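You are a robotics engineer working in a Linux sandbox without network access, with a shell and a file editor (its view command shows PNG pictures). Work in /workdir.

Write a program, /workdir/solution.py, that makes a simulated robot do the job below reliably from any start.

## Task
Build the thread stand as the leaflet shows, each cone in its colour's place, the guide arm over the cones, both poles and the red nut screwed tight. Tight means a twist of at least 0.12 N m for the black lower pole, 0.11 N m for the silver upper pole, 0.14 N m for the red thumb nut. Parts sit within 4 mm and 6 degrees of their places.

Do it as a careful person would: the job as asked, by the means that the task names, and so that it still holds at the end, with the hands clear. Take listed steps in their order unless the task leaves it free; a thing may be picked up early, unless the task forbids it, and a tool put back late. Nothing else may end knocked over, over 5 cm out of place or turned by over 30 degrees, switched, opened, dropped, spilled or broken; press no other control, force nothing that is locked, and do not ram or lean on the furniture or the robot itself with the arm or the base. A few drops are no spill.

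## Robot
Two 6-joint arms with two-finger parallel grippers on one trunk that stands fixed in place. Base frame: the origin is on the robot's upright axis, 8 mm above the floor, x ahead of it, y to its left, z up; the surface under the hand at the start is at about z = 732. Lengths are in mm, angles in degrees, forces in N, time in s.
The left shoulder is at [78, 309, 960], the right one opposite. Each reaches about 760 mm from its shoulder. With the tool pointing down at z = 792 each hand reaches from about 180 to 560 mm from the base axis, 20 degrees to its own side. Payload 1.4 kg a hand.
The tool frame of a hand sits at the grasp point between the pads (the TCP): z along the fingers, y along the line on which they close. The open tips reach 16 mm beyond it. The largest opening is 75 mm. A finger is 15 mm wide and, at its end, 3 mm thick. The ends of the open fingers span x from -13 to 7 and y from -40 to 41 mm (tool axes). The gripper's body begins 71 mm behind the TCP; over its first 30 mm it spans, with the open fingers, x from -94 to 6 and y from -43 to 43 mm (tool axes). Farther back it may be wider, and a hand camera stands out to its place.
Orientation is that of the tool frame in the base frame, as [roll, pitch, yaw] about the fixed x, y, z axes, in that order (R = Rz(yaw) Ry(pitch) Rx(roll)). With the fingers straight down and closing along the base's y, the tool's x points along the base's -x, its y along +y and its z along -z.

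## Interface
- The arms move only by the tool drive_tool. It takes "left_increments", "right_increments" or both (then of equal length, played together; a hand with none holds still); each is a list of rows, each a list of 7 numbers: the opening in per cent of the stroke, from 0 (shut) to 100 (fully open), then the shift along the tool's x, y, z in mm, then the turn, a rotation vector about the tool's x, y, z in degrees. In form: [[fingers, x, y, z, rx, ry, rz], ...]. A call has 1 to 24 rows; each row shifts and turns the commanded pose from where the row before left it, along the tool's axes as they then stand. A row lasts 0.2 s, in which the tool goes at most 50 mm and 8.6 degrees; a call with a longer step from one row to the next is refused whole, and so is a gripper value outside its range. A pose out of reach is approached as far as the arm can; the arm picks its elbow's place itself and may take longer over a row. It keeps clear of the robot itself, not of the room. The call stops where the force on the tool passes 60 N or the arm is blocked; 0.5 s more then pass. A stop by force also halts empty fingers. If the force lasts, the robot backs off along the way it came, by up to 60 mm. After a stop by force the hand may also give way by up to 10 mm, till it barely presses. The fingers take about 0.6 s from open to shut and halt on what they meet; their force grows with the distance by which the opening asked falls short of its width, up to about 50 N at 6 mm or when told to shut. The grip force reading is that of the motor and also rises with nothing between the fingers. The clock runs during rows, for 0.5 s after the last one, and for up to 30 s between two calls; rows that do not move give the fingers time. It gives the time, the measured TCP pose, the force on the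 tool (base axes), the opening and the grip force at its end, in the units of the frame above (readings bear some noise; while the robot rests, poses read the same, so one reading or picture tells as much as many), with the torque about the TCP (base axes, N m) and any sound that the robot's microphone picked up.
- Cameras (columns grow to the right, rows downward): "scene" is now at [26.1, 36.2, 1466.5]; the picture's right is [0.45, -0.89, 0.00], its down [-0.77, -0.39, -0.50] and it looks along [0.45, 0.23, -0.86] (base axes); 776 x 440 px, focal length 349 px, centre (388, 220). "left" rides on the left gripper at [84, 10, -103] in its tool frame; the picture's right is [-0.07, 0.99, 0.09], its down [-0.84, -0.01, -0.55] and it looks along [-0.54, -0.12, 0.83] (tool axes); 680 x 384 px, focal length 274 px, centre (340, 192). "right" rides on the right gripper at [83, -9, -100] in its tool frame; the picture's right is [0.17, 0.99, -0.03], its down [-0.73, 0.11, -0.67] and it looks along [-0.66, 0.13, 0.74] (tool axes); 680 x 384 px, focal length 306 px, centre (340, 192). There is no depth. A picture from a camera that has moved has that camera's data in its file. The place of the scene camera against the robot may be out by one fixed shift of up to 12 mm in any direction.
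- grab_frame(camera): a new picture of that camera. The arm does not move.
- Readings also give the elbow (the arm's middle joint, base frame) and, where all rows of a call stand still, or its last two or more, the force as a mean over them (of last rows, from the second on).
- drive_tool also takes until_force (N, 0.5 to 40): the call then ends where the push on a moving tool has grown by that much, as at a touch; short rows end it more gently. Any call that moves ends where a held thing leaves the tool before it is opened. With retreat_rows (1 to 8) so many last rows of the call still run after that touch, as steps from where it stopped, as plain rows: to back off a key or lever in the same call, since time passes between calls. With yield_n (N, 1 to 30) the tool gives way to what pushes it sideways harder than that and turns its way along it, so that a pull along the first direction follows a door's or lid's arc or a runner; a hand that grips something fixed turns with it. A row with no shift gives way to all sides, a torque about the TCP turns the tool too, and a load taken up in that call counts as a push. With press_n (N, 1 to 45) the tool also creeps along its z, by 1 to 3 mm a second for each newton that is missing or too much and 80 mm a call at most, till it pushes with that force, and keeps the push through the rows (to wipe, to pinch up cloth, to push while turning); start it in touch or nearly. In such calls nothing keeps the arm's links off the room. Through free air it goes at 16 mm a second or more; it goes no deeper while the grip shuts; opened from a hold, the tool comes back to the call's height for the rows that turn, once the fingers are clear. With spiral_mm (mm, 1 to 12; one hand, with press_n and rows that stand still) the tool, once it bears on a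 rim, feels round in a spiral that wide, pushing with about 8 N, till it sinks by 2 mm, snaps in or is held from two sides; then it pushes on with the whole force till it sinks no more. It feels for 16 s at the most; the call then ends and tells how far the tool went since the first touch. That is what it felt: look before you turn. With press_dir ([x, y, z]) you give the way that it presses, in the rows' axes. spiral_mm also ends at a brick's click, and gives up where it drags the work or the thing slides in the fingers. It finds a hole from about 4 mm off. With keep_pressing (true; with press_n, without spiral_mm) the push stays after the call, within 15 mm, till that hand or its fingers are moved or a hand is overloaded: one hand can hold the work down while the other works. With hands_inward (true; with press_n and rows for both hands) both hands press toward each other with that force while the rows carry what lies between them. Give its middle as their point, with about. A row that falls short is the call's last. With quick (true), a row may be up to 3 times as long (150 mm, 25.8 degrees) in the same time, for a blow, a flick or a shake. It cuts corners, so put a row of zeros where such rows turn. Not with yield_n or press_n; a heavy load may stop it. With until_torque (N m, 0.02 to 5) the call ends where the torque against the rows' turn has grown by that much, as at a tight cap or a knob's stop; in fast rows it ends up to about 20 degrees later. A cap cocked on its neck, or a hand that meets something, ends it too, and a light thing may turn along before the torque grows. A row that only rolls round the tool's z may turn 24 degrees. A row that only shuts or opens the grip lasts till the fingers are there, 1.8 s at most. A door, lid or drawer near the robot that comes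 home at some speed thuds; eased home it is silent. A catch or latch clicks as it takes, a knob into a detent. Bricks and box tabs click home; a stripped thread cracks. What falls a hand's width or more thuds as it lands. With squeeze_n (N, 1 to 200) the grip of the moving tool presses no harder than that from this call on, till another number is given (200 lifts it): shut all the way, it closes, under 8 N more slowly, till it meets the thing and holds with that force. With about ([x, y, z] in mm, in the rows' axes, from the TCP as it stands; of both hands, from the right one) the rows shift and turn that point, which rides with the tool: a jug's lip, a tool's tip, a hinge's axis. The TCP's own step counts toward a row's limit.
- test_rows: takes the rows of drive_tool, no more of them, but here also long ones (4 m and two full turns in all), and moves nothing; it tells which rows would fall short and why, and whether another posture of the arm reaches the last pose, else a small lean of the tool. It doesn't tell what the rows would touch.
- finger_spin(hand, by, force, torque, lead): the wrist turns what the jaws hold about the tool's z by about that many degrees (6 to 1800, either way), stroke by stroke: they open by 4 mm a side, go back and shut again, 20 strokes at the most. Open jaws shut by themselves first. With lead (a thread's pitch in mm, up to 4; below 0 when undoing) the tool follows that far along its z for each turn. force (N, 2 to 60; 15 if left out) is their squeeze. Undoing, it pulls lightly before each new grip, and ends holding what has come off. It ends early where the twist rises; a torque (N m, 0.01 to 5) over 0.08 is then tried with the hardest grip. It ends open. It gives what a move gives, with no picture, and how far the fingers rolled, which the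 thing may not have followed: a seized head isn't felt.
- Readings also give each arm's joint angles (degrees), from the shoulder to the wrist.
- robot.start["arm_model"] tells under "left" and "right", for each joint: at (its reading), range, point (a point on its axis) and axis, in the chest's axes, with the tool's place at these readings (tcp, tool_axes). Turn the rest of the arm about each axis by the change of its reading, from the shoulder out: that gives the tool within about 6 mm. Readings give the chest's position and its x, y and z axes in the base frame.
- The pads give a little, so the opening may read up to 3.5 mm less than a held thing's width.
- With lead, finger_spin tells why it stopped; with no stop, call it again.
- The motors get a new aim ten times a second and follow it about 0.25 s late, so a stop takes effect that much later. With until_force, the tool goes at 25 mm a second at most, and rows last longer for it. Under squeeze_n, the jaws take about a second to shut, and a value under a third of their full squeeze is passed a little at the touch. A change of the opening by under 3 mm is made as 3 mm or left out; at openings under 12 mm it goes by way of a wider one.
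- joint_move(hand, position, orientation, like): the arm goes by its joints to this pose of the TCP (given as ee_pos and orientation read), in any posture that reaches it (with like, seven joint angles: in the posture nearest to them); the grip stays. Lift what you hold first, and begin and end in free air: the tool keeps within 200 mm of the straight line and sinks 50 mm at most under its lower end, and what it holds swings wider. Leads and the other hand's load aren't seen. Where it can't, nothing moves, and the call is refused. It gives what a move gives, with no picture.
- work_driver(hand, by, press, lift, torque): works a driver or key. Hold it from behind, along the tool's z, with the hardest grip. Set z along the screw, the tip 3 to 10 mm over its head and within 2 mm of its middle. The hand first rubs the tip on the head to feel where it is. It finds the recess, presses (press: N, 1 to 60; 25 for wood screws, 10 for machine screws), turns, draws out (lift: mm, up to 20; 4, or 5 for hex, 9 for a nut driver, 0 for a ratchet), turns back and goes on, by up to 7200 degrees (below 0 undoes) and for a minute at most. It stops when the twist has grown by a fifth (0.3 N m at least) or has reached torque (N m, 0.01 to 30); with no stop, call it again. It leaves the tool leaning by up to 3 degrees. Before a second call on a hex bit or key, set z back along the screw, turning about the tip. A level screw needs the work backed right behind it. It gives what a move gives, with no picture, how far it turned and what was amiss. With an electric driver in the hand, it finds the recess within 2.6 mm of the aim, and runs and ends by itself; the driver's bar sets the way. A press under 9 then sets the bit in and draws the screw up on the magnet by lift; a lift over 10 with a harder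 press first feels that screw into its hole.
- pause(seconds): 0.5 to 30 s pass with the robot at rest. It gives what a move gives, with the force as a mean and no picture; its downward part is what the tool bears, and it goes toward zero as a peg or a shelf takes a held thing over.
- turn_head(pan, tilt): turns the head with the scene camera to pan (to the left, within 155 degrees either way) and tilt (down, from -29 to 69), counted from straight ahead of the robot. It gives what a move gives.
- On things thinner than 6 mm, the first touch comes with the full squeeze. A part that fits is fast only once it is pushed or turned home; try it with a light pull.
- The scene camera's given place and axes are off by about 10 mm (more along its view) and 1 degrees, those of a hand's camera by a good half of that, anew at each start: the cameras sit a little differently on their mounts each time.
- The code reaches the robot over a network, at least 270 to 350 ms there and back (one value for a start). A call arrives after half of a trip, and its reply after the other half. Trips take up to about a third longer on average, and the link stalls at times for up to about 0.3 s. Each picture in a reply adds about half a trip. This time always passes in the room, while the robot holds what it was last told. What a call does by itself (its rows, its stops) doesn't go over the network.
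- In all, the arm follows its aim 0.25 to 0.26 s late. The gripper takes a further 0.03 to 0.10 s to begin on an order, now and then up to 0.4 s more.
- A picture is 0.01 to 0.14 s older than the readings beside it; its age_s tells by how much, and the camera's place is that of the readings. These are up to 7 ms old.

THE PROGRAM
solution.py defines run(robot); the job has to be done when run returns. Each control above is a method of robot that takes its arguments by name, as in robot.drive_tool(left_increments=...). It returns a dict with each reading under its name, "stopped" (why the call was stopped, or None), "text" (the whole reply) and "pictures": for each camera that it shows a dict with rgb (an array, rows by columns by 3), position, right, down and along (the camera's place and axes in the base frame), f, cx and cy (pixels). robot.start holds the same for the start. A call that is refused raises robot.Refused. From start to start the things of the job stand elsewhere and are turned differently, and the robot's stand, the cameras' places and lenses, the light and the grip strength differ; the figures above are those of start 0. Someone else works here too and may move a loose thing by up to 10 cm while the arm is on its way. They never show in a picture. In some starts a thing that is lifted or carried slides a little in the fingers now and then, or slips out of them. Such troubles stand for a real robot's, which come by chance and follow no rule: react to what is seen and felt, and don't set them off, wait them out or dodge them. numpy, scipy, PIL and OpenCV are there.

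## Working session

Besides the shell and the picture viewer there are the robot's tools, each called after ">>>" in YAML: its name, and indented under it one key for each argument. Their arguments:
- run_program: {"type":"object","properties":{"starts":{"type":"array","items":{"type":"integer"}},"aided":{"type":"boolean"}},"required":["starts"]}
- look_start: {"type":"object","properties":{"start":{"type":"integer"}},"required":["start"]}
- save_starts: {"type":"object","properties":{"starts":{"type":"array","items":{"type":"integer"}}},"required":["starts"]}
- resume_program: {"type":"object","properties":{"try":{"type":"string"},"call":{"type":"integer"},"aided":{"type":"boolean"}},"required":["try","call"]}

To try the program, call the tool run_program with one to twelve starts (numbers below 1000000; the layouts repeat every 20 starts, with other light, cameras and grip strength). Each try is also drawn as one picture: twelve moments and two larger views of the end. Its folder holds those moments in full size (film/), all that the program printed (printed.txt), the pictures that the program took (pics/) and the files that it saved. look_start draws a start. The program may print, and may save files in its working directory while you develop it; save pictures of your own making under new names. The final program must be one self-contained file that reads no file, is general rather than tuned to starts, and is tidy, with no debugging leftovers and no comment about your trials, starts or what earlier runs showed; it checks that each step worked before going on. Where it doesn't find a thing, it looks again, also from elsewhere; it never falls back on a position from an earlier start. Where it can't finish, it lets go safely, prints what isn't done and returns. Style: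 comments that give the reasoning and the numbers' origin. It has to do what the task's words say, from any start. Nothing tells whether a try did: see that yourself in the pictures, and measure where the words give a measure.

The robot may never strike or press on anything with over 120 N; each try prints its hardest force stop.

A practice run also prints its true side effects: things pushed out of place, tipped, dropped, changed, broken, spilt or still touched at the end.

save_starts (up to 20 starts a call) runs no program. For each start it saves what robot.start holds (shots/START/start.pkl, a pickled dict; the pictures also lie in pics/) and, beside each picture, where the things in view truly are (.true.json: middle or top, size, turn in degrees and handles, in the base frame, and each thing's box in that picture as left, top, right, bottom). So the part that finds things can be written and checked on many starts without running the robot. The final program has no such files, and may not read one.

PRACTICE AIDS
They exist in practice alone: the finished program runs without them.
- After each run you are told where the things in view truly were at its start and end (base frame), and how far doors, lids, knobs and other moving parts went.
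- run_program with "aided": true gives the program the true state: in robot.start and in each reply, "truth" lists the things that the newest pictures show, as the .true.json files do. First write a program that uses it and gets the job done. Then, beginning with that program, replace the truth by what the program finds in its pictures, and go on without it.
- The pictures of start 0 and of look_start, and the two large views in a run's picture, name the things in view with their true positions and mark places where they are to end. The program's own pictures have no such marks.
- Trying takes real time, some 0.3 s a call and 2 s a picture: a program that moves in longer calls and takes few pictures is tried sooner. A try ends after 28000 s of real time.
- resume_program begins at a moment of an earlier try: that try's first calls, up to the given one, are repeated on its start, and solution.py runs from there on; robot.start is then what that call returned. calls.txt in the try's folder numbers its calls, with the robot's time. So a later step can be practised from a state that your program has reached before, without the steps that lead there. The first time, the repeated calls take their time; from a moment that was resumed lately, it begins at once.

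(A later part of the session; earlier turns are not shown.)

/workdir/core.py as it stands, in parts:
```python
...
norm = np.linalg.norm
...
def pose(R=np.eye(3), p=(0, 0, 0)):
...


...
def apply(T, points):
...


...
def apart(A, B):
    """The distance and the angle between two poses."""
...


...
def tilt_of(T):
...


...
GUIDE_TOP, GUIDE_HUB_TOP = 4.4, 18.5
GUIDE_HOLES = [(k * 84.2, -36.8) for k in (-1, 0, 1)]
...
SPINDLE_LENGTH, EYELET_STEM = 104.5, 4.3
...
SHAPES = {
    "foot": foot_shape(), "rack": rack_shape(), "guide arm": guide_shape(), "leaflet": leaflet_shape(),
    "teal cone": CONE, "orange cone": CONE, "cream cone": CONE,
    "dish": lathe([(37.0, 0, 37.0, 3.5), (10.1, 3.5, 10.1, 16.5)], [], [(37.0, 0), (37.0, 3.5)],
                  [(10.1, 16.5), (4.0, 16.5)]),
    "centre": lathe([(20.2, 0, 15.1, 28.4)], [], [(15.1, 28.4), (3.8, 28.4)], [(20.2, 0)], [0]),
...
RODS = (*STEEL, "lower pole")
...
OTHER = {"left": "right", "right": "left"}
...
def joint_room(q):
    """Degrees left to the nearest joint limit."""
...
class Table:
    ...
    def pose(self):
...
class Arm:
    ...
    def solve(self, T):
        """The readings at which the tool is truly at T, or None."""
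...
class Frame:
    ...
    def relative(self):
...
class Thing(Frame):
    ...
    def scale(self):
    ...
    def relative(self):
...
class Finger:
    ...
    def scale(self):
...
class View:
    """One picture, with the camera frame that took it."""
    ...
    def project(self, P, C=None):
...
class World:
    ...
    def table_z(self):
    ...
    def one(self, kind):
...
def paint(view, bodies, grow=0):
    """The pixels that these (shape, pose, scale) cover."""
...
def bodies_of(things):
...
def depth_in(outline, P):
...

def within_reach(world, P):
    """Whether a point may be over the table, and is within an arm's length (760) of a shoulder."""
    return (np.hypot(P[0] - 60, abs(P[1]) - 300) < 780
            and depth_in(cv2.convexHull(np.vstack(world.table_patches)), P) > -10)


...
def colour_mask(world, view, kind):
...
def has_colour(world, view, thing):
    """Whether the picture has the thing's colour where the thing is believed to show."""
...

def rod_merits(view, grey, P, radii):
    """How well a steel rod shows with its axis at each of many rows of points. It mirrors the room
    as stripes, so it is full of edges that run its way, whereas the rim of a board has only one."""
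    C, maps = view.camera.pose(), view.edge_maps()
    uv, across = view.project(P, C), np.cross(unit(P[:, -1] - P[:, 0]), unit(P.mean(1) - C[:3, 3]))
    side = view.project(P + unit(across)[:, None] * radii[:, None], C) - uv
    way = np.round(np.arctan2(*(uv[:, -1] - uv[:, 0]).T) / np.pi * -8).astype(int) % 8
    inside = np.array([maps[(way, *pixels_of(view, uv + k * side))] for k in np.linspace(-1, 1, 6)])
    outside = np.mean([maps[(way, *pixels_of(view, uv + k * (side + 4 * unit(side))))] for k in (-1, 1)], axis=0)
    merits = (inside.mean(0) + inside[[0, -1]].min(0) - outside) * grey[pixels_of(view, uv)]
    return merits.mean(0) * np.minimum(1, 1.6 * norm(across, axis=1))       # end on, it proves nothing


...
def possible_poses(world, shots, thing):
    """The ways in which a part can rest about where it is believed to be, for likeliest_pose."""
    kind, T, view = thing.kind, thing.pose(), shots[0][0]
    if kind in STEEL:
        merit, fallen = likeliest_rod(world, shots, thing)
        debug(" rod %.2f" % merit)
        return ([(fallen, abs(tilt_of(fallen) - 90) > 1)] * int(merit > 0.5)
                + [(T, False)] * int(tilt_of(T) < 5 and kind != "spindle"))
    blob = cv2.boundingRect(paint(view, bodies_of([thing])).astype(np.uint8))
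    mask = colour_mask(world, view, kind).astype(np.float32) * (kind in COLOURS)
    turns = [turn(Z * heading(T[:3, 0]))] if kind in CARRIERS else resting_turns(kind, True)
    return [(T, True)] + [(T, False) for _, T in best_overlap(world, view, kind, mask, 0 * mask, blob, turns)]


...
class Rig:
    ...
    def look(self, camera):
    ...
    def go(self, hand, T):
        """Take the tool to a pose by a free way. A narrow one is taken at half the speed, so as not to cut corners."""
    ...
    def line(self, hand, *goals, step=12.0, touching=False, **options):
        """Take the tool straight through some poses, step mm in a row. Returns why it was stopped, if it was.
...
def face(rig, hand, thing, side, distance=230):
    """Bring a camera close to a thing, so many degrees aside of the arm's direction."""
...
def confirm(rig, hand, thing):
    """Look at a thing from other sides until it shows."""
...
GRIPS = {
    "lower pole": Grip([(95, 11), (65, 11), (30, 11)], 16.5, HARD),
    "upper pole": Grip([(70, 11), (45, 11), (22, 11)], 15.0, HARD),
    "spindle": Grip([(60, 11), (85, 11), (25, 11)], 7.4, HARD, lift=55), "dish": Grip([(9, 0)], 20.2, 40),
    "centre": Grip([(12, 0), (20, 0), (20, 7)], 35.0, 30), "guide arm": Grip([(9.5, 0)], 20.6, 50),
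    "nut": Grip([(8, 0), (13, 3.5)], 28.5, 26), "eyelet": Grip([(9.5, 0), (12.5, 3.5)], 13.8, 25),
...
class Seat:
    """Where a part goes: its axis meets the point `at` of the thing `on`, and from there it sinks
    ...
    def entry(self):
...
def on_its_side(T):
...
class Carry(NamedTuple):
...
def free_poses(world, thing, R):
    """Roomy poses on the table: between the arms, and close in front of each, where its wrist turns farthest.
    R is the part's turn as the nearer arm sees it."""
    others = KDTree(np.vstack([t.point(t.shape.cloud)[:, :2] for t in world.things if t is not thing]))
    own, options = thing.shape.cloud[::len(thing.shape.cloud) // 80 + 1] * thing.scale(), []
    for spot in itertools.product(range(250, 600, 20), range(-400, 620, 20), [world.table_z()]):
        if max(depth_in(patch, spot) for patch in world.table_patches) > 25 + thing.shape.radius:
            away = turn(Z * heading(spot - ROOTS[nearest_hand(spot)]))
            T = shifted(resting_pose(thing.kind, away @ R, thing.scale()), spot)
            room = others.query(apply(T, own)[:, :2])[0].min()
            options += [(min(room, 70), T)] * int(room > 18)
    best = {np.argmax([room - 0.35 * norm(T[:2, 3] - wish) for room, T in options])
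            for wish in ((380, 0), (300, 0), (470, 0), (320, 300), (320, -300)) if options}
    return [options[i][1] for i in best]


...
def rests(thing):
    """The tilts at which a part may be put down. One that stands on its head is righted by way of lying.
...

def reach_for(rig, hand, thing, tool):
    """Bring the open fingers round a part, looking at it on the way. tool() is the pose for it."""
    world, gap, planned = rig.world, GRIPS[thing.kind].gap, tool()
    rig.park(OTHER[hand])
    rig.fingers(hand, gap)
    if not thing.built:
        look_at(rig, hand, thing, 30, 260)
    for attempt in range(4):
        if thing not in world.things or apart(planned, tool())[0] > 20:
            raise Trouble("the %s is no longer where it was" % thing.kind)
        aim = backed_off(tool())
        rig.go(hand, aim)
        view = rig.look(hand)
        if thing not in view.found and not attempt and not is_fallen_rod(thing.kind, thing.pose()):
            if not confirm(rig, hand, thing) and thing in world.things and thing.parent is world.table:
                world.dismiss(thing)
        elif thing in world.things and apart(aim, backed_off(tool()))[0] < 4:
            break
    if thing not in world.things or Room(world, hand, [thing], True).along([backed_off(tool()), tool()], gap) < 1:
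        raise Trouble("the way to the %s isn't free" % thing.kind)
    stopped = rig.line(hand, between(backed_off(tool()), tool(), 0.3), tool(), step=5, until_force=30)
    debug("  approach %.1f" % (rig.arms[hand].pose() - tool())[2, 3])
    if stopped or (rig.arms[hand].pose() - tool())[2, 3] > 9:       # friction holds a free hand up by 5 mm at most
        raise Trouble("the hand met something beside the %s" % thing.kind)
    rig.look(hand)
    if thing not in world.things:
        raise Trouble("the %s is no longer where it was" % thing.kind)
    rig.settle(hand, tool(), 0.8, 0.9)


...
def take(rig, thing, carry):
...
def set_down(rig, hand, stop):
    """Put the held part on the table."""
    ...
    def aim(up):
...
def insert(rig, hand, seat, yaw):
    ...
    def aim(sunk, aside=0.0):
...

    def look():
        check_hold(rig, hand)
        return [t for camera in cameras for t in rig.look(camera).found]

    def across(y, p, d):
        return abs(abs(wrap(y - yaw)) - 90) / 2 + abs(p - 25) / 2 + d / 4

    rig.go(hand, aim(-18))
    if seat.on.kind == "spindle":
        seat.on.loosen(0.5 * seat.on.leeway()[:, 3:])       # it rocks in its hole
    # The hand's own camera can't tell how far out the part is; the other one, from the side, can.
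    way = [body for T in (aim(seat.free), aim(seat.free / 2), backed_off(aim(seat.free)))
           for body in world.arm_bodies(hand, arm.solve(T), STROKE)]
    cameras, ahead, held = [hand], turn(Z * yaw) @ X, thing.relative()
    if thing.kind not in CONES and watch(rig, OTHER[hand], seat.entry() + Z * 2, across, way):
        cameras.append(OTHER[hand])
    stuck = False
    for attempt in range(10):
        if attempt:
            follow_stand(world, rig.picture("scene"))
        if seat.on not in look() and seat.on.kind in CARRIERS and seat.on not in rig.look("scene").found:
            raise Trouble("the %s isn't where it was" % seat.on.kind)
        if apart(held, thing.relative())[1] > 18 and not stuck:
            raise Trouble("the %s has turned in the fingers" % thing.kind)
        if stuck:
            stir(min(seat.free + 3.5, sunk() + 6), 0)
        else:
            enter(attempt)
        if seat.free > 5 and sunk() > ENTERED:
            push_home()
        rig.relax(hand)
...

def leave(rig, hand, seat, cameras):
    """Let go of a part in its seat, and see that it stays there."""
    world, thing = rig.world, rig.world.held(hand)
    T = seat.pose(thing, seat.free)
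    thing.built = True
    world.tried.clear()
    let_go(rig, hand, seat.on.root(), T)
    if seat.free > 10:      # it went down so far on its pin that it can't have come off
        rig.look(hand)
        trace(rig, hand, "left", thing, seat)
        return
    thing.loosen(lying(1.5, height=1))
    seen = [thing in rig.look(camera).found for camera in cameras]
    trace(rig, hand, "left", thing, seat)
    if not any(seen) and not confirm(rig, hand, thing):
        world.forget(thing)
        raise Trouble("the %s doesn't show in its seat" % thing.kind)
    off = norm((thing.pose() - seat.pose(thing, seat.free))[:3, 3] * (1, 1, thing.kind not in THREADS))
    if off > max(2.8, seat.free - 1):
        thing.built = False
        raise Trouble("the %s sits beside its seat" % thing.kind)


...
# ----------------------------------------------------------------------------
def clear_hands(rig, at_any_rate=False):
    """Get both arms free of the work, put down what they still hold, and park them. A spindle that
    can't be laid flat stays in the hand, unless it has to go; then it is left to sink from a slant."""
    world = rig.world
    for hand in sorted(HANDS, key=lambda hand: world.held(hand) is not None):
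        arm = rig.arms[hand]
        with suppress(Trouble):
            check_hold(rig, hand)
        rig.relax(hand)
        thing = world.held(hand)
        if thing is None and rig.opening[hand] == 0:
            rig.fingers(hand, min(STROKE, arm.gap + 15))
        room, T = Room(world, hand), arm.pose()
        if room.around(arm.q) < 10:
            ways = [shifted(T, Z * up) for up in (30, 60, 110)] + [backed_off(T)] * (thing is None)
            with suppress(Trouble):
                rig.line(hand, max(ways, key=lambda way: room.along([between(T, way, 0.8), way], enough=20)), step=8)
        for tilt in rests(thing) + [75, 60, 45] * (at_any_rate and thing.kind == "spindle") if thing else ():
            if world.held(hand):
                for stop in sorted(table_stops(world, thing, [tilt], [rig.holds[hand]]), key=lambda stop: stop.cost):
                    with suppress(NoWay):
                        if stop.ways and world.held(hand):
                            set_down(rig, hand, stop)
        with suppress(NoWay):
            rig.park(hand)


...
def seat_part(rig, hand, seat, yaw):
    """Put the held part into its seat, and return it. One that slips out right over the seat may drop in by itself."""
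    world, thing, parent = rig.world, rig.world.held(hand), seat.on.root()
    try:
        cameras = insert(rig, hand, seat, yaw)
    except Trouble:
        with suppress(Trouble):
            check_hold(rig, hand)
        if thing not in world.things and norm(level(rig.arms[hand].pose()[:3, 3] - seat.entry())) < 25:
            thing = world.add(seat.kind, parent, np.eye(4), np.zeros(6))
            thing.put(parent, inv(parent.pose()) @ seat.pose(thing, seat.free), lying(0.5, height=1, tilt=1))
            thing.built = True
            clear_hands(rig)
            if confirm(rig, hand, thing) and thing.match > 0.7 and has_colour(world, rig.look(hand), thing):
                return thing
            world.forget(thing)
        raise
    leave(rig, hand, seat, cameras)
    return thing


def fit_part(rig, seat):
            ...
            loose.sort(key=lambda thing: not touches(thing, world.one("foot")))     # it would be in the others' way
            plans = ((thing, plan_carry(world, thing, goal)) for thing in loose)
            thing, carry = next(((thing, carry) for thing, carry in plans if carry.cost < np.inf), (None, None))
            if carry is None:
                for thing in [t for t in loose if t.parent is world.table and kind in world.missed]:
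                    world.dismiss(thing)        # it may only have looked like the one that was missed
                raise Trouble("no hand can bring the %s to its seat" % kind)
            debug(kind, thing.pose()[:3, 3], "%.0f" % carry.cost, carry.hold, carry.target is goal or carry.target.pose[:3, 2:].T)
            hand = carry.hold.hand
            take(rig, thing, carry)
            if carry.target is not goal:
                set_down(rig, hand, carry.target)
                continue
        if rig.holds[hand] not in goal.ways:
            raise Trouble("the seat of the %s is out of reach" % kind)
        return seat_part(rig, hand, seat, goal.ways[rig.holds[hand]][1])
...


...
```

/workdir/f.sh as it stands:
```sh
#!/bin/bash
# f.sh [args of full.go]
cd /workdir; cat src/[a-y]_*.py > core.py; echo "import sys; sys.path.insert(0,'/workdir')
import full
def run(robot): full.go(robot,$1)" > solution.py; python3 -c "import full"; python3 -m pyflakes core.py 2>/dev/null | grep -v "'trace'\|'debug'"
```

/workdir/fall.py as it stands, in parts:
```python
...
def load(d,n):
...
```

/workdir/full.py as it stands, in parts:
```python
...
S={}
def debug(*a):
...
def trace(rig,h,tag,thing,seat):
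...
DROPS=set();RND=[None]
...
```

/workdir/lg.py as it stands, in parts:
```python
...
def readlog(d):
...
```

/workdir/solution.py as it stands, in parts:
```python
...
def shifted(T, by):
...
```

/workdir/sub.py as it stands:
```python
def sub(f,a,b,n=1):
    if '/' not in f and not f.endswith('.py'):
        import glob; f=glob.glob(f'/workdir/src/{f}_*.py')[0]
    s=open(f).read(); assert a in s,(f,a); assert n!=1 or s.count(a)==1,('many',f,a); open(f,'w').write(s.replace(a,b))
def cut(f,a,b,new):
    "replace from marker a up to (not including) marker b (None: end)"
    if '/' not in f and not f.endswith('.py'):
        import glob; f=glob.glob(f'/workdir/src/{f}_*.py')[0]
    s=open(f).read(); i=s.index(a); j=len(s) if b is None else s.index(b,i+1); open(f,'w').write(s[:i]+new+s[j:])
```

```bash
cd /workdir && cat > p3.py <<'E'
import pickle,glob,re,sys
from dv import *
from lg import readlog
import core
core.debug=lambda *a:None
tiles=[]
for f in sorted(sum([glob.glob(f'runs/{a}*/d/out.txt') for a in sys.argv[1:]],[])):
    d=f.split('/')[1];L=None;out=[]
    for m in re.finditer(r'(\d+) == done (2[567]) fit_part eyelet',open(f).read()):
        n=int(m[1]);L=L or readlog(d)
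        try:_,rig,res=pickle.load(open(f'runs/{d}/d/ck_{n}.pkl','rb'))
        except Exception as e: continue
        w=rig.world
        for t in w.things:t.shape=SHAPES[t.kind]
        t=res[-1];g=w.one('guide arm');seat=min([Seat("eyelet", g, (*at, GUIDE_TOP), EYELET_STEM) for at in GUIDE_HOLES],key=lambda s:norm(s.entry()-t.pose()[:3,3]))
        for k,name,kw,r in L:
            if n-1<=k<=n and name=='grab_frame':
                c=kw['camera'];p=r['pictures'][c];im=cv2.imread(f'runs/{d}/'+p['rgb'])
                if im is None: continue
                v=View(dict(p,rgb=im[...,::-1]),w.cameras[c])
                own=[(t.shape,seat.pose(t,seat.free),t.scale())];others=bodies_of([o for o in w.things if o.kind in('eyelet','nut') and o is not t])
                mask=colour_mask(w,v,'eyelet')&paint(v,own,16)&~paint(v,others,3);inner=paint(v,own,2)
                out.append('%.2f/%.2f'%((mask&~inner).sum()/inner.sum(),(mask&inner).sum()/inner.sum()))
                x,y=v.project(seat.entry()+Z*4).astype(int);a=im.copy();a[mask&~inner]=(0,255,255);a[inner&~(cv2.erode(inner.astype(np.uint8),None)>0)]=(255,0,0)
                if k==n-1: tiles.append(cv2.resize(cv2.getRectSubPix(a,(64,64),(float(x),float(y))),None,fx=2,fy=2))
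    if out:print(d,*out)
tiles+=[tiles[0]*0]*(-len(tiles)%11);cv2.imwrite('m.png',np.vstack([np.hstack(tiles[i:i+11]) for i in range(0,len(tiles),11)]))
E
python3 p3.py 027 030
```

```text
027_start129 0.00/0.55 0.03/0.40 0.00/0.59 0.00/0.32
027_start134 0.00/0.48 0.00/0.25 0.00/0.50 0.00/0.25
027_start136 0.00/0.55 0.02/0.36 0.00/0.57 0.00/0.41
027_start137 0.00/0.56 0.00/0.44 0.00/0.56 0.00/0.47
027_start200 0.00/0.56 0.00/0.41 0.00/0.57 0.00/0.40
027_start202 0.00/0.45 0.00/0.38 0.00/0.43 0.00/0.37
027_start204 0.00/0.52 0.00/0.33 0.00/0.50 0.00/0.36
027_start7 0.00/0.29 0.00/0.06 0.00/0.25 0.00/0.14
030_start407 0.00/0.52 0.00/0.38 0.00/0.59 0.00/0.39 0.00/0.33 0.00/0.43
030_start409 0.00/0.47 0.00/0.34 0.00/0.53 0.00/0.40 0.00/0.54 0.00/0.32
030_start413 0.00/0.51 0.00/0.27 0.00/0.48 0.00/0.34 0.00/0.55 0.00/0.37
030_start414 0.01/0.47 0.00/0.39 0.00/0.53 0.00/0.40 0.00/0.59 0.00/0.42
030_start415 0.00/0.37 0.00/0.37 0.00/0.33 0.00/0.27 0.00/0.47 0.00/0.12
030_start419 0.00/0.41 0.00/0.33 0.00/0.44 0.00/0.27 0.00/0.45 0.00/0.34
030_start420 0.00/0.52 0.00/0.37 0.00/0.42 0.00/0.37 0.00/0.57 0.00/0.37
```

View /workdir/m.png

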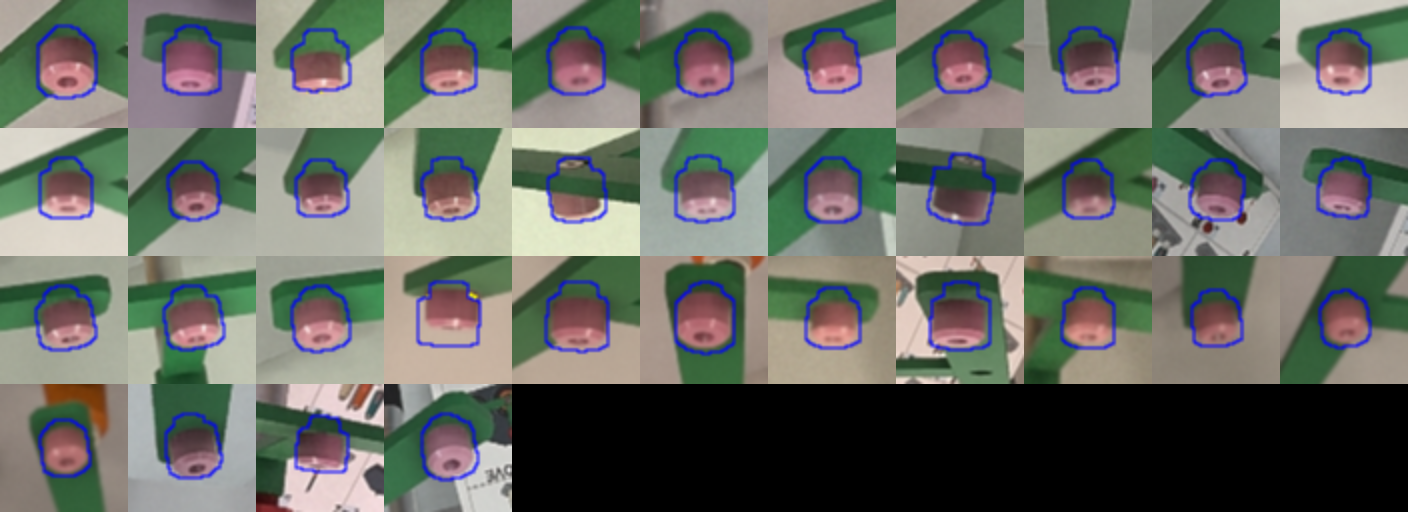

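```bash
cd /workdir && cat > p.py <<'E'
from sub import *
sub('e','''def rod_merits(view, grey, P, radii):''','''def overhang(world, view, thing, T):
    """How much of a thing's colour shows just outside its silhouette at T, as a share of that silhouette."""
    body = [(thing.shape, T, thing.scale())]
    alike = bodies_of([t for t in world.things if t.kind in (thing.kind, "nut") and t is not thing])
    inner, around = paint(view, body, 2), paint(view, body, 16) & ~paint(view, alike, 3)
    return (colour_mask(world, view, thing.kind) & around & ~inner).sum() / (1 + inner.sum())


def rod_merits(view, grey, P, radii):''')
sub('e','''def within_reach(world, P):''','''def within_reach(world, P, margin=-10):''')
sub('e','''world.table_patches)), P) > -10)''','''world.table_patches)), P) > margin)''')
sub('e','''        return ([(fallen, abs(tilt_of(fallen) - 90) > 1)] * int(merit > 0.5)''','''        merit *= within_reach(world, apply(fallen, thing.shape.middle), 12)     # the table's edge has stripes too
        return ([(fallen, abs(tilt_of(fallen) - 90) > 1)] * int(merit > 0.5)''')
sub('h','''    for spot in itertools.product(range(250, 600, 20), range(-400, 620, 20), [world.table_z()]):
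        if max(depth_in(patch, spot) for patch in world.table_patches) > 25 + thing.shape.radius:''','''    # A standing part could topple over the table's edge; a lying one may roll a little toward its neighbours.
    margin, least = (50, 25) if on_its_side(pose(R)) else (25 + thing.shape.radius, 18)
    for spot in itertools.product(range(250, 600, 20), range(-400, 620, 20), [world.table_z()]):
        if max(depth_in(patch, spot) for patch in world.table_patches) > margin:''')
sub('h','''int(room > 18)''','''int(room > least)''')
sub('i','''def reach_for(rig, hand, thing, tool):''','''def is_cocked(thing, gap):
    """The fingers hide most of an eyelet, but their opening tells: square between the pads, it dents them
    by 0.3 to 1.5 mm. From corner to corner it is wider than that, from face to face narrower."""
    return thing.kind == "eyelet" and not -0.1 < GRIPS["eyelet"].width * thing.scale() - gap < 2.5


def reach_for(rig, hand, thing, tool):''')
sub('i','''    rig.go(hand, aim(-18))
''','''    # A rod can slide down by 2 or 3 cm without falling out, so it is first looked at from higher up.
    high = thing.kind in RODS and joint_room(arm.solve(aim(-34))) > 0
    rig.go(hand, aim(-34 if high else -18))
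''')
sub('i','''        cameras.append(OTHER[hand])
    stuck = False''','''        cameras.append(OTHER[hand])
    if high:
        look()
        rig.line(hand, aim(-18), step=6)
    stuck = False''')
sub('i','''        if apart(held, thing.relative())[1] > 18 and not stuck:''','''        if (apart(held, thing.relative())[1] > 18 or is_cocked(thing, arm.gap)) and not stuck:''')
sub('i','''def leave(rig, hand, seat, cameras):''','''def sticks_out(rig, hand, thing, seat, views):
    """An eyelet's few edges also fit one that lies on the bar, but its colour then shows outside the seat.
    Of a seated one, 0.03 does at most. A second picture, from another side, has to bear it out."""
    def shows(view):
        return overhang(rig.world, view, thing, seat.pose(thing, seat.free)) > 0.04

    return (thing.kind == "eyelet" and any(map(shows, views))
            and any(face(rig, hand, thing, side, 190) and shows(rig.look(hand)) for side in (35, -35)))


def leave(rig, hand, seat, cameras):''')
sub('i','''    seen = [thing in rig.look(camera).found for camera in cameras]
    trace(rig, hand, "left", thing, seat)
    if not any(seen) and not confirm(rig, hand, thing):''','''    views = [rig.look(camera) for camera in cameras]
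    trace(rig, hand, "left", thing, seat)
    debug("  overhang", thing.kind == "eyelet" and [round(overhang(world, view, thing, seat.pose(thing, seat.free)), 2) for view in views])
    amiss = sticks_out(rig, hand, thing, seat, views)
    if not amiss and not any(thing in view.found for view in views) and not confirm(rig, hand, thing):''')
sub('i','''    if off > max(2.8, seat.free - 1):''','''    if amiss or off > max(2.8, seat.free - 1):''')
sub('j','''    """Get both arms free of the work, put down what they still hold, and park them. A spindle that
    can't be laid flat stays in the hand, unless it has to go; then it is left to sink from a slant."""''','''    """Get both arms free of the work, put down what they still hold, and park them. A spindle is hard
    to get upright again, so it stays in the hand unless it has to go."""''')
sub('j','''        for tilt in rests(thing) + [75, 60, 45] * (at_any_rate and thing.kind == "spindle") if thing else ():
''','''        keep = thing is None or thing.kind == "spindle" and not at_any_rate
        for tilt in () if keep else rests(thing) + SLANTS.get(thing.kind, []):
''')
sub('j','''def clear_hands(rig, at_any_rate=False):''','''SLANTS = {"spindle": [75, 60, 45], "eyelet": [15, 30, 54]}      # tilts to let go at, if the wrist can do no better


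def clear_hands(rig, at_any_rate=False):''')
sub('j','''            if confirm(rig, hand, thing) and thing.match > 0.7 and has_colour(world, rig.look(hand), thing):
                return thing
''','''            if confirm(rig, hand, thing) and thing.match > 0.7:
                view = rig.look(hand)
                if has_colour(world, view, thing) and not sticks_out(rig, hand, thing, seat, [view]):
                    return thing
''')
sub('j','''            hand = carry.hold.hand
            take(rig, thing, carry)
            if carry.target is not goal:
                set_down(rig, hand, carry.target)
                continue
''','''            hand, on_bar = carry.hold.hand, kind == "eyelet" and thing.parent is not world.table
            take(rig, thing, carry)
            if carry.target is not goal:
                set_down(rig, hand, carry.target)
                continue
            if on_bar:      # only on the table can it be told which way up it is
                clear_hands(rig)
                continue
''')
E
python3 p.py; cat src/[a-y]_*.py > core.py; python3 -c "import core"; cat dl.py
```

```text
"""compact story of the steps with a drop or trouble, with the true pose of the part"""
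import sys,re;sys.path[:0]=['/workdir']
from lg import *
def story(d,limit=40,only=None):
    L=readlog(d[5:]);lines=[];tr={};state={};hist={}
    for n,name,kw,r in L: hist[n]=r.get('truth',[])
    txt=re.sub(r'\n \[',' [',open(d+'/d/out.txt').read());kind=None;out=[];prev=None
    for l in txt.split('\n'):
        m=re.match(r'(\d+) +(.*)',l)
        if not m: continue
        n,s=int(m[1]),m[2]
        if s.startswith('== done'):
            if any('!!' in o for o in out) and (only is None or s.split()[2] in only): print(d[-3:],s[8:28],':',' ; '.join(out[:limit]))
            out=[];continue
        if re.match(r'> stops so far: .(, the hardest at .. N)?$|rod |approach|refit|lower \d|stir|hover|stroke|final|> heard|pulled|skew|pinch',s): continue
        s=re.sub(r'(\d)\.\d+ ',r'\1 ',s) if not s.startswith('exam') else s
        s=re.sub(r'(\d\d)\.\d*',r'\1',s);s=re.sub(r"Hold\(hand='(.)\w+', height=([\d.]+), bite=[\d.]+, pitch=(-?\d+), side=(\w+)\)",r'\1 h\2 p\3',s)
        s=re.sub(r'Trying again: (the )?|array|np.float64|; the commanded.*|arm was stopped: ','',s);s=re.sub(r' +',' ',s).replace('[ ','[')
        if s!=prev: out.append('%d %s'%(n,s[:90]))
        prev=s
if __name__=='__main__':
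    for d in sorted(glob.glob(f'runs/{sys.argv[1]}*')): story(d,int(sys.argv[2]) if len(sys.argv)>2 else 40,sys.argv[3:] or None)
```

```bash
cd /workdir && cat >> full.py <<'E'
# forced slides (as a wrong belief) and eyelets let go beside their seat
SLIDE=set();BESIDE=set();_take2=core.take;_leave=core.leave
def take2(rig,thing,carry):
    _take2(rig,thing,carry)
    if S['i']-1 in SLIDE:
        SLIDE.discard(S['i']-1);s=np.random.default_rng(rig.robot.n).uniform(5,27);thing.local=thing.local@pose(p=Z*s);debug('!! SLIDE %.0f'%s)
def leave2(rig,hand,seat,cameras):
    if S['i']-1 in BESIDE:
        BESIDE.discard(S['i']-1);r=np.random.default_rng(rig.robot.n);T=rig.arms[hand].pose();d=seat.on.pose()[:3,0]*r.uniform(2.5,6)*r.choice([-1,1])
        rig.line(hand,shifted(T,Z*9),shifted(T,Z*9+d),shifted(T,Z*5+d),step=3);debug('!! BESIDE %.1f'%norm(d))
    _leave(rig,hand,seat,cameras)
core.take=take2;core.leave=leave2
def faults(robot,slide=(),beside=(),drop=(),upto=99,path=None):
    SLIDE.update(slide);BESIDE.update(beside);DROPS.update(drop);go(robot,path,upto)
E
./f.sh; sed -i 's/full.go(robot,)/full.faults(robot,(4,6,8,16,18),(25,27),(26,))/' solution.py; cat solution.py; rm -rf runs/018_* runs/019_*; df -h . | tail -1
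```

```text
import sys; sys.path.insert(0,'/workdir')
import full
def run(robot): full.faults(robot,(4,6,8,16,18),(25,27),(26,))
/dev/vda        252G   18G   64G  22% /
```

>>> run_program:
  starts: [514,515,509,487,471,478]
  aided: true

```text
start 514: the program ran to its end; ended at 2965 s after 1660 calls; force stops 0; side effects: none; picture: runs/036_start514/film.png
truly, at the start (base frame, mm): steel spindle middle [463.0, -120.0, 802.0], turned 57.0 degrees; black cone dish middle [400.0, 579.0, 749.0], turned -41.0 degrees; white cone centre middle [359.0, 279.0, 755.0], turned -6.0 degrees; teal thread cone middle [523.0, 342.0, 794.0], turned 151.0 degrees; steel spindle middle [462.0, -169.0, 802.0], turned -26.0 degrees; black cone dish middle [543.0, 527.0, 749.0], turned -122.0 degrees; white cone centre middle [419.0, 303.0, 755.0], turned 40.0 degrees; cream thread cone middle [655.0, 365.0, 794.0], turned -108.0 degrees; steel spindle middle [460.0, -218.0, 802.0], turned 67.0 degrees; black cone dish middle [644.0, 472.0, 749.0], turned 171.0 degrees; white cone centre middle [667.0, 655.0, 755.0], turned 145.0 degrees; orange thread cone middle [371.0, 421.0, 794.0], turned -132.0 degrees; green guide arm middle [387.0, 95.0, 750.0], turned -78.0 degrees; pink thread eyelet middle [388.0, -48.0, 747.0], turned 61.0 degrees; pink thread eyelet middle [584.0, -29.0, 747.0], turned -73.0 degrees; pink thread eyelet middle [608.0, -309.0, 747.0], turned 32.0 degrees
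truly, at the end (base frame, mm): black cone dish middle [514.0, 211.0, 769.0], turned -33.0 degrees; teal thread cone middle [514.0, 212.0, 818.0], turned 117.0 degrees; black cone dish middle [567.0, 143.0, 769.0], turned -138.0 degrees; cream thread cone middle [565.0, 144.0, 818.0], turned -104.0 degrees; black cone dish middle [618.0, 75.0, 769.0], turned 159.0 degrees; orange thread cone middle [620.0, 76.0, 818.0], turned 176.0 degrees; green guide arm middle [596.0, 166.0, 1005.0], turned -53.0 degrees; pink thread eyelet middle [566.0, 143.0, 1002.0], turned 86.0 degrees; pink thread eyelet middle [514.0, 212.0, 1002.0], turned 103.0 degrees; black lower pole middle [626.0, 189.0, 837.0], turned -150.0 degrees; silver upper pole middle [626.0, 189.0, 959.0], turned -114.0 degrees; red thumb nut middle [626.0, 189.0, 1023.0], turned -126.0 degrees
built

start 515: the program ran to its end; ended at 2729 s after 1452 calls; force stops 0; side effects: none; picture: runs/036_start515/film.png
truly, at the start (base frame, mm): steel spindle middle [500.0, -165.0, 810.0], turned -109.0 degrees; black cone dish middle [540.0, 399.0, 757.0], turned -123.0 degrees; white cone centre middle [415.0, 352.0, 763.0], turned 101.0 degrees; teal thread cone middle [401.0, 579.0, 802.0], turned 87.0 degrees; steel spindle middle [478.0, -209.0, 810.0], turned -40.0 degrees; black cone dish middle [504.0, 548.0, 757.0], turned -85.0 degrees; white cone centre middle [639.0, 342.0, 763.0], turned -108.0 degrees; orange thread cone middle [627.0, 649.0, 802.0], turned -81.0 degrees; steel spindle middle [456.0, -252.0, 810.0], turned -169.0 degrees; black cone dish middle [623.0, 522.0, 757.0], turned -100.0 degrees; white cone centre middle [675.0, -25.0, 763.0], turned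 -13.0 degrees; cream thread cone middle [395.0, 449.0, 802.0], turned 155.0 degrees; green guide arm middle [387.0, 153.0, 758.0], turned -95.0 degrees; pink thread eyelet middle [383.0, -31.0, 755.0], turned 106.0 degrees; pink thread eyelet middle [666.0, -161.0, 755.0], turned 121.0 degrees; pink thread eyelet middle [538.0, -133.0, 755.0], turned 84.0 degrees
truly, at the end (base frame, mm): black cone dish middle [528.0, 39.0, 777.0], turned 156.0 degrees; teal thread cone middle [594.0, 197.0, 826.0], turned 63.0 degrees; black cone dish middle [593.0, 198.0, 777.0], turned -177.0 degrees; orange thread cone middle [562.0, 119.0, 826.0], turned -130.0 degrees; black cone dish middle [561.0, 118.0, 777.0], turned -161.0 degrees; cream thread cone middle [530.0, 39.0, 826.0], turned 103.0 degrees; green guide arm middle [595.0, 104.0, 1012.0], turned -112.0 degrees; pink thread eyelet middle [561.0, 120.0, 1012.0], turned 158.0 degrees; pink thread eyelet middle [593.0, 198.0, 1010.0], turned 153.0 degrees; pink thread eyelet middle [528.0, 38.0, 1010.0], turned 91.0 degrees; black lower pole middle [630.0, 90.0, 845.0], turned -16.0 degrees; silver upper pole middle [630.0, 90.0, 966.0], turned 95.0 degrees; red thumb nut middle [630.0, 90.0, 1031.0], turned 20.0 degrees
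built

start 509: the program ran to its end; ended at 2778 s after 1447 calls; force stops 0; side effects: none; picture: runs/036_start509/film.png
truly, at the start (base frame, mm): steel spindle middle [402.0, -232.0, 792.0], turned 156.0 degrees; black cone dish middle [482.0, 333.0, 741.0], turned -6.0 degrees; white cone centre middle [389.0, 195.0, 747.0], turned -46.0 degrees; teal thread cone middle [399.0, 285.0, 784.0], turned 149.0 degrees; steel spindle middle [428.0, -271.0, 792.0], turned 55.0 degrees; black cone dish middle [499.0, 459.0, 741.0], turned -153.0 degrees; white cone centre middle [450.0, 171.0, 747.0], turned -21.0 degrees; cream thread cone middle [611.0, 352.0, 784.0], turned -34.0 degrees; steel spindle middle [455.0, -310.0, 792.0], turned -60.0 degrees; black cone dish middle [698.0, 483.0, 741.0], turned 43.0 degrees; white cone centre middle [338.0, 372.0, 747.0], turned -76.0 degrees; orange thread cone middle [641.0, 248.0, 784.0], turned -106.0 degrees; green guide arm middle [329.0, 43.0, 742.0], turned -94.0 degrees; pink thread eyelet middle [448.0, 50.0, 739.0], turned -179.0 degrees; pink thread eyelet middle [306.0, -66.0, 739.0], turned -136.0 degrees; pink thread eyelet middle [627.0, -187.0, 739.0], turned -50.0 degrees
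truly, at the end (base frame, mm): black cone dish middle [501.0, 94.0, 760.0], turned 33.0 degrees; teal thread cone middle [502.0, 94.0, 807.0], turned 128.0 degrees; black cone dish middle [514.0, 12.0, 760.0], turned -174.0 degrees; cream thread cone middle [516.0, 12.0, 807.0], turned -74.0 degrees; black cone dish middle [527.0, -70.0, 760.0], turned 1.0 degrees; orange thread cone middle [528.0, -70.0, 807.0], turned -157.0 degrees; green guide arm middle [550.0, 17.0, 987.0], turned -80.0 degrees; pink thread eyelet middle [501.0, 93.0, 985.0], turned 163.0 degrees; pink thread eyelet middle [515.0, 11.0, 985.0], turned -119.0 degrees; pink thread eyelet middle [529.0, -70.0, 985.0], turned -43.0 degrees; black lower pole middle [586.0, 24.0, 825.0], turned 17.0 degrees; silver upper pole middle [586.0, 24.0, 943.0], turned -107.0 degrees; red thumb nut middle [586.0, 24.0, 1005.0], turned 115.0 degrees; red ankle cap middle [494.0, 724.0, 742.0], turned -131.0 degrees; green rivet tray middle [476.0, 767.0, 737.0], turned -131.0 degrees
built

start 487: the program ran to its end; ended at 2633 s after 1438 calls; force stops 0; side effects: none; picture: runs/036_start487/film.png
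truly, at the start (base frame, mm): steel spindle middle [485.0, -90.0, 792.0], turned 148.0 degrees; black cone dish middle [635.0, 295.0, 739.0], turned 111.0 degrees; white cone centre middle [350.0, 261.0, 745.0], turned -74.0 degrees; teal thread cone middle [551.0, 661.0, 784.0], turned -88.0 degrees; steel spindle middle [489.0, -138.0, 792.0], turned 98.0 degrees; black cone dish middle [489.0, 587.0, 739.0], turned -104.0 degrees; white cone centre middle [570.0, 411.0, 745.0], turned -36.0 degrees; cream thread cone middle [395.0, 503.0, 784.0], turned 148.0 degrees; steel spindle middle [493.0, -187.0, 792.0], turned 179.0 degrees; black cone dish middle [610.0, 497.0, 739.0], turned 148.0 degrees; white cone centre middle [458.0, 328.0, 745.0], turned -137.0 degrees; orange thread cone middle [489.0, 420.0, 784.0], turned -95.0 degrees; green guide arm middle [397.0, 75.0, 740.0], turned -103.0 degrees; pink thread eyelet middle [426.0, 10.0, 737.0], turned -80.0 degrees; pink thread eyelet middle [338.0, -146.0, 737.0], turned 4.0 degrees; pink thread eyelet middle [636.0, -103.0, 737.0], turned 71.0 degrees
truly, at the end (base frame, mm): black cone dish middle [481.0, 219.0, 759.0], turned 91.0 degrees; teal thread cone middle [480.0, 218.0, 808.0], turned -138.0 degrees; black cone dish middle [536.0, 153.0, 759.0], turned -85.0 degrees; cream thread cone middle [535.0, 154.0, 808.0], turned 97.0 degrees; black cone dish middle [590.0, 86.0, 759.0], turned 87.0 degrees; orange thread cone middle [589.0, 87.0, 808.0], turned -135.0 degrees; green guide arm middle [564.0, 177.0, 995.0], turned -51.0 degrees; pink thread eyelet middle [479.0, 223.0, 995.0], turned -141.0 degrees; pink thread eyelet middle [588.0, 86.0, 992.0], turned -53.0 degrees; pink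 thread eyelet middle [535.0, 154.0, 992.0], turned 98.0 degrees; black lower pole middle [593.0, 201.0, 827.0], turned 158.0 degrees; silver upper pole middle [593.0, 201.0, 949.0], turned -14.0 degrees; red thumb nut middle [593.0, 201.0, 1013.0], turned 23.0 degrees
built

start 471: the program ran to its end; ended at 2965 s after 1531 calls; force stops 0; side effects: none; picture: runs/036_start471/film.png
truly, at the start (base frame, mm): steel spindle middle [326.0, -199.0, 804.0], turned 152.0 degrees; black cone dish middle [226.0, 566.0, 753.0], turned 26.0 degrees; white cone centre middle [279.0, 111.0, 759.0], turned 117.0 degrees; teal thread cone middle [274.0, 391.0, 796.0], turned 11.0 degrees; steel spindle middle [330.0, -246.0, 804.0], turned -99.0 degrees; black cone dish middle [335.0, 510.0, 753.0], turned -88.0 degrees; white cone centre middle [260.0, 232.0, 759.0], turned 179.0 degrees; cream thread cone middle [289.0, 315.0, 796.0], turned -4.0 degrees; steel spindle middle [335.0, -293.0, 804.0], turned -82.0 degrees; black cone dish middle [521.0, 360.0, 753.0], turned -81.0 degrees; white cone centre middle [534.0, 530.0, 759.0], turned -80.0 degrees; orange thread cone middle [359.0, 347.0, 796.0], turned 69.0 degrees; green guide arm middle [290.0, -33.0, 754.0], turned -80.0 degrees; pink thread eyelet middle [439.0, -240.0, 751.0], turned -117.0 degrees; pink thread eyelet middle [236.0, 9.0, 756.0], turned -161.0 degrees; pink thread eyelet middle [567.0, -61.0, 751.0], turned 44.0 degrees
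truly, at the end (base frame, mm): black cone dish middle [454.0, -29.0, 772.0], turned -9.0 degrees; teal thread cone middle [436.0, 136.0, 819.0], turned -83.0 degrees; black cone dish middle [444.0, 54.0, 772.0], turned -114.0 degrees; cream thread cone middle [444.0, 54.0, 819.0], turned 51.0 degrees; black cone dish middle [437.0, 136.0, 772.0], turned -135.0 degrees; orange thread cone middle [454.0, -29.0, 819.0], turned 36.0 degrees; green guide arm middle [481.0, 56.0, 999.0], turned -83.0 degrees; pink thread eyelet middle [445.0, 52.0, 996.0], turned -36.0 degrees; pink thread eyelet middle [435.0, 137.0, 999.0], turned 170.0 degrees; pink thread eyelet middle [455.0, -30.0, 996.0], turned 48.0 degrees; black lower pole middle [517.0, 61.0, 837.0], turned -180.0 degrees; silver upper pole middle [517.0, 61.0, 954.0], turned 94.0 degrees; red thumb nut middle [517.0, 61.0, 1016.0], turned -66.0 degrees; green rivet tray middle [290.0, 804.0, 749.0], turned -74.0 degrees; red ankle cap middle [339.0, 797.0, 753.0], turned -74.0 degrees; parts rack middle [335.0, -269.0, 767.0], turned -85.0 degrees
built

start 478: the program ran to its end; ended at 2651 s after 1384 calls; force stops 0; side effects: none; picture: runs/036_start478/film.png
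truly, at the start (base frame, mm): steel spindle middle [345.0, -260.0, 807.0], turned 9.0 degrees; black cone dish middle [277.0, 486.0, 756.0], turned -124.0 degrees; white cone centre middle [258.0, 139.0, 762.0], turned -104.0 degrees; teal thread cone middle [393.0, 463.0, 799.0], turned -7.0 degrees; steel spindle middle [328.0, -304.0, 807.0], turned -158.0 degrees; black cone dish middle [284.0, 293.0, 756.0], turned -130.0 degrees; white cone centre middle [475.0, 222.0, 762.0], turned -66.0 degrees; orange thread cone middle [503.0, 344.0, 799.0], turned -158.0 degrees; steel spindle middle [312.0, -348.0, 807.0], turned -89.0 degrees; black cone dish middle [558.0, 414.0, 756.0], turned 173.0 degrees; white cone centre middle [379.0, 354.0, 762.0], turned 43.0 degrees; cream thread cone middle [192.0, 330.0, 799.0], turned 136.0 degrees; green guide arm middle [239.0, -66.0, 757.0], turned 139.0 degrees; pink thread eyelet middle [279.0, 65.0, 754.0], turned -135.0 degrees; pink thread eyelet middle [524.0, -321.0, 754.0], turned -90.0 degrees; pink thread eyelet middle [535.0, -149.0, 754.0], turned 26.0 degrees
truly, at the end (base frame, mm): black cone dish middle [421.0, -10.0, 775.0], turned -128.0 degrees; teal thread cone middle [408.0, 71.0, 822.0], turned -71.0 degrees; black cone dish middle [436.0, -91.0, 775.0], turned -149.0 degrees; orange thread cone middle [423.0, -10.0, 822.0], turned 154.0 degrees; black cone dish middle [406.0, 71.0, 775.0], turned -165.0 degrees; cream thread cone middle [437.0, -91.0, 822.0], turned 46.0 degrees; green guide arm middle [457.0, -4.0, 1001.0], turned -79.0 degrees; pink thread eyelet middle [436.0, -91.0, 999.0], turned -74.0 degrees; pink thread eyelet middle [422.0, -10.0, 999.0], turned -61.0 degrees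; pink thread eyelet middle [406.0, 71.0, 1002.0], turned -117.0 degrees; black lower pole middle [492.0, 3.0, 840.0], turned -14.0 degrees; silver upper pole middle [492.0, 3.0, 957.0], turned -116.0 degrees; red thumb nut middle [492.0, 3.0, 1019.0], turned -2.0 degrees; red ankle cap middle [349.0, 743.0, 756.0], turned -123.0 degrees; parts rack middle [321.0, -328.0, 770.0], turned -110.0 degrees; green rivet tray middle [326.0, 782.0, 752.0], turned -123.0 degrees
built
```

```bash
cd /workdir; for s in 514 515 509 487 471 478; do echo -n "$s: "; awk '/== done 24/{f=1} /== done 27/{f=0} f' runs/036_start$s/d/out.txt | grep "overh\|!!\| left \|== done\|DROP" | sed 's/np.float64//g;s/F \[.*//;s/fit_part.*//;s/screw.*//;s/Trying again: the//;s/[()]//g;s/arm was stopped.*//' | cut -c1-50 | tr -s ' ' | tr '\n' ';'; echo; done; for s in 514 515 509 487 471 478; do echo -n "$s: "; awk '/== done 24/{exit} 1' runs/036_start$s/d/out.txt | grep "!!\|slid \|refit .*cone [0-9][0-9]" | cut -c1-60 | tr -s ' ' | tr '\n' ';'; echo; done
```

```text
514: 1217 == done 24 ;1396 !! Trying again: out of the left arm's reach;1478 !! BESIDE 4.6;1482 left [ 1.16 1.43 -5.82] m 0.81 ;1482 overhang [0.0, 0.0];1482 == done 25 ;1505 DROP eyelet [612.33 -28.26 100.66];1505 !! left ;1546 left [ 0.51 0.18 -4.38] m 0.78 ;1546 overhang [0.0, 0.0];1546 == done 26 ;1613 !! BESIDE 2.5;1617 left [-0.35 -0.06 -3.46] m 0.69 ;1617 overhang [0.0, 0.0];
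515: 1168 == done 24 ;1226 !! BESIDE 4.5;1230 left [ 0.19 -0.99 -4.93] m 0.96 ;1230 overhang [0.0, 0.0];1230 == done 25 ;1248 DROP eyelet [549.19 -22.03 317.12];1248 !! left ;1320 left [ 0.94 0.8 -4.71] m 0.79 ;1320 overhang [0.0, 0.0];1320 == done 26 ;1324 !! Trying again: no hand can bring the eyelet;1358 !! Trying again: no loose eyelet can be found;1427 !! BESIDE 5.7;1431 left [ 0.36 1.15 -4.71] m 0.58 ;1431 overhang [0.0, 0.0];
509: 1163 == done 24 ;1193 !! BESIDE 5.5;1197 left [ 4.28 0.13 -0.05] m 0.89 ;1197 overhang [0.2, 0.14];1199 !! eyelet sits beside its seat;1269 left [ 0.34 0.04 -4.53] m 0.78 ;1269 overhang [0.0, 0.02];1269 == done 25 ;1291 DROP eyelet [409.44 146.17 131.83];1291 !! right ;1330 left [ 0.56 -0.32 -4.65] m 0.73 ;1330 overhang [0.0, 0.0];1330 == done 26 ;1359 !! BESIDE 4.9;1363 left [ 0.73 2.91 -1.88] m 0.62 ;1363 overhang [0.01, 0.12];1365 !! eyelet sits beside its seat;1427 left [ 0.56 -0.13 -4.61] m 0.83 ;1427 overhang [0.0, 0.0];
487: 1065 == done 24 ;1116 !! BESIDE 3.3;1120 left [-2.14 2.56 0.78] m 0.73 ;1120 overhang [0.16, 0.13];1122 !! eyelet sits beside its seat;1221 left [-0.42 0.26 -4.11] m 0.70 ;1221 overhang [0.0, 0.0];1221 == done 25 ;1238 DROP eyelet [370.91 -0.4 35.12];1238 !! left ;1317 left [ 0.32 0.33 -4.25] m 0.81 ;1317 overhang [0.0, 0.0];1317 == done 26 ;1405 !! BESIDE 3.2;1409 left [ 0.32 -0.46 -4.03] m 0.78 ;1409 overhang [0.04, 0.0];
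471: 1315 == done 24 ;1351 !! BESIDE 4.3;1355 left [-0.14 -0.5 -4.7 ] m 1.00 ;1355 overhang [0.0, 0.0];1355 == done 25 ;1373 DROP eyelet [348.89 28.78 345.05];1373 !! left ;1441 left [ 0.19 0.24 -4.85] m 0.89 ;1441 overhang [0.0, 0.01];1441 == done 26 ;1499 !! BESIDE 2.7;1503 left [ 0.91 0.29 -2.95] m 0.62 ;1503 overhang [0.03, 0.0];
478: 1057 == done 24 ;1064 !! eyelet is no longer where it was;1108 !! BESIDE 5.1;1112 left [ 3.07 4.9 -0. ] m 0.68 ;1112 overhang [0.33, 0.06];1114 !! eyelet sits beside its seat;1181 left [ 0.08 -0.45 -4.2 ] m 0.91 ;1181 overhang [0.0, 0.0];1181 == done 25 ;1204 DROP eyelet [ 592.86 -123.29 255.7 ];1204 !! right ;1264 left [-0.12 -0.1 -4.23] m 0.89 ;1264 overhang [0.0, 0.0];1264 == done 26 ;1355 !! BESIDE 4.2;1359 left [ 0.92 0.08 -4.22] m 0.82 ;1359 overhang [0.02, 0.03];
514: 116 !! SLIDE 9;267 !! SLIDE 18;274 slid spindle 16 5.4;357 !! SLIDE 11;362 slid spindle 11 2.4;395 !! Trying again: the dish is no longer where it was;704 !! SLIDE 13;719 refit cream cone 15.6 mm 4.8 deg 0.35>0.65;799 !! SLIDE 15;803 slid upper pole 17 3.8;
515: 111 !! SLIDE 8;247 !! SLIDE 22;252 slid spindle 15 5.0;298 slid spindle 13 4.2;341 !! SLIDE 18;347 slid spindle 17 4.8;612 !! Trying again: the left arm was stopped: stopped in ro;692 !! SLIDE 6;757 !! SLIDE 20;760 slid upper pole 15 3.0;
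509: 105 !! SLIDE 19;109 slid lower pole 16 6.4;234 !! SLIDE 23;238 slid spindle 23 9.2;312 !! SLIDE 17;316 slid spindle 16 5.4;627 !! SLIDE 8;692 !! SLIDE 6;
487: 85 !! SLIDE 6;222 !! SLIDE 13;226 slid spindle 12 2.8;303 !! SLIDE 10;307 slid spindle 8 2.2;623 !! SLIDE 6;692 !! SLIDE 6;
471: 90 !! SLIDE 13;95 slid lower pole 13 5.2;225 !! SLIDE 18;229 slid spindle 17 4.8;303 !! SLIDE 10;598 !! SLIDE 27;752 !! Trying again: the cream cone doesn't find its seat;793 refit cream cone 19.8 mm 3.5 deg 0.56>0.88;876 !! SLIDE 15;879 slid upper pole 16 2.4;
478: 80 !! SLIDE 21;83 slid lower pole 22 2.8;218 !! SLIDE 27;222 slid spindle 26 9.4;295 !! SLIDE 8;302 slid spindle 10 3.0;360 !! Trying again: the hand met something beside the dish;592 !! SLIDE 7;654 !! SLIDE 12;658 slid upper pole 15 6.0;
```

```bash
cd /workdir && sed -i 's/if k==n-1: tiles.append(cv2.resize(cv2.getRectSubPix(a,(64,64),(float(x),float(y))),None,fx=2,fy=2))/if m[2]=="27": tiles.append(cv2.resize(cv2.getRectSubPix(a,(56,56),(float(x),float(y))),None,fx=4,fy=4,interpolation=cv2.INTER_CUBIC))/; s/%11/%6/; s/i+11/i+6/; s/len(tiles),11)/len(tiles),6)/' p3.py && python3 p3.py 036
```

```text
036_start471 0.00/0.54 0.00/0.43 0.00/0.54 0.01/0.41 0.03/0.07 0.00/0.49
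036_start478 0.00/0.51 0.00/0.38 0.00/0.45 0.00/0.44 0.02/0.23 0.03/0.56
036_start487 0.00/0.12 0.00/0.36 0.00/0.58 0.00/0.41 0.00/0.38
036_start509 0.00/0.55 0.02/0.47 0.00/0.60 0.00/0.34 0.00/0.55 0.00/0.38
036_start514 0.00/0.45 0.00/0.31 0.00/0.51 0.00/0.28 0.00/0.35 0.00/0.34
036_start515 0.00/0.53 0.00/0.33 0.00/0.52 0.00/0.32 0.00/0.00 0.00/0.10
```

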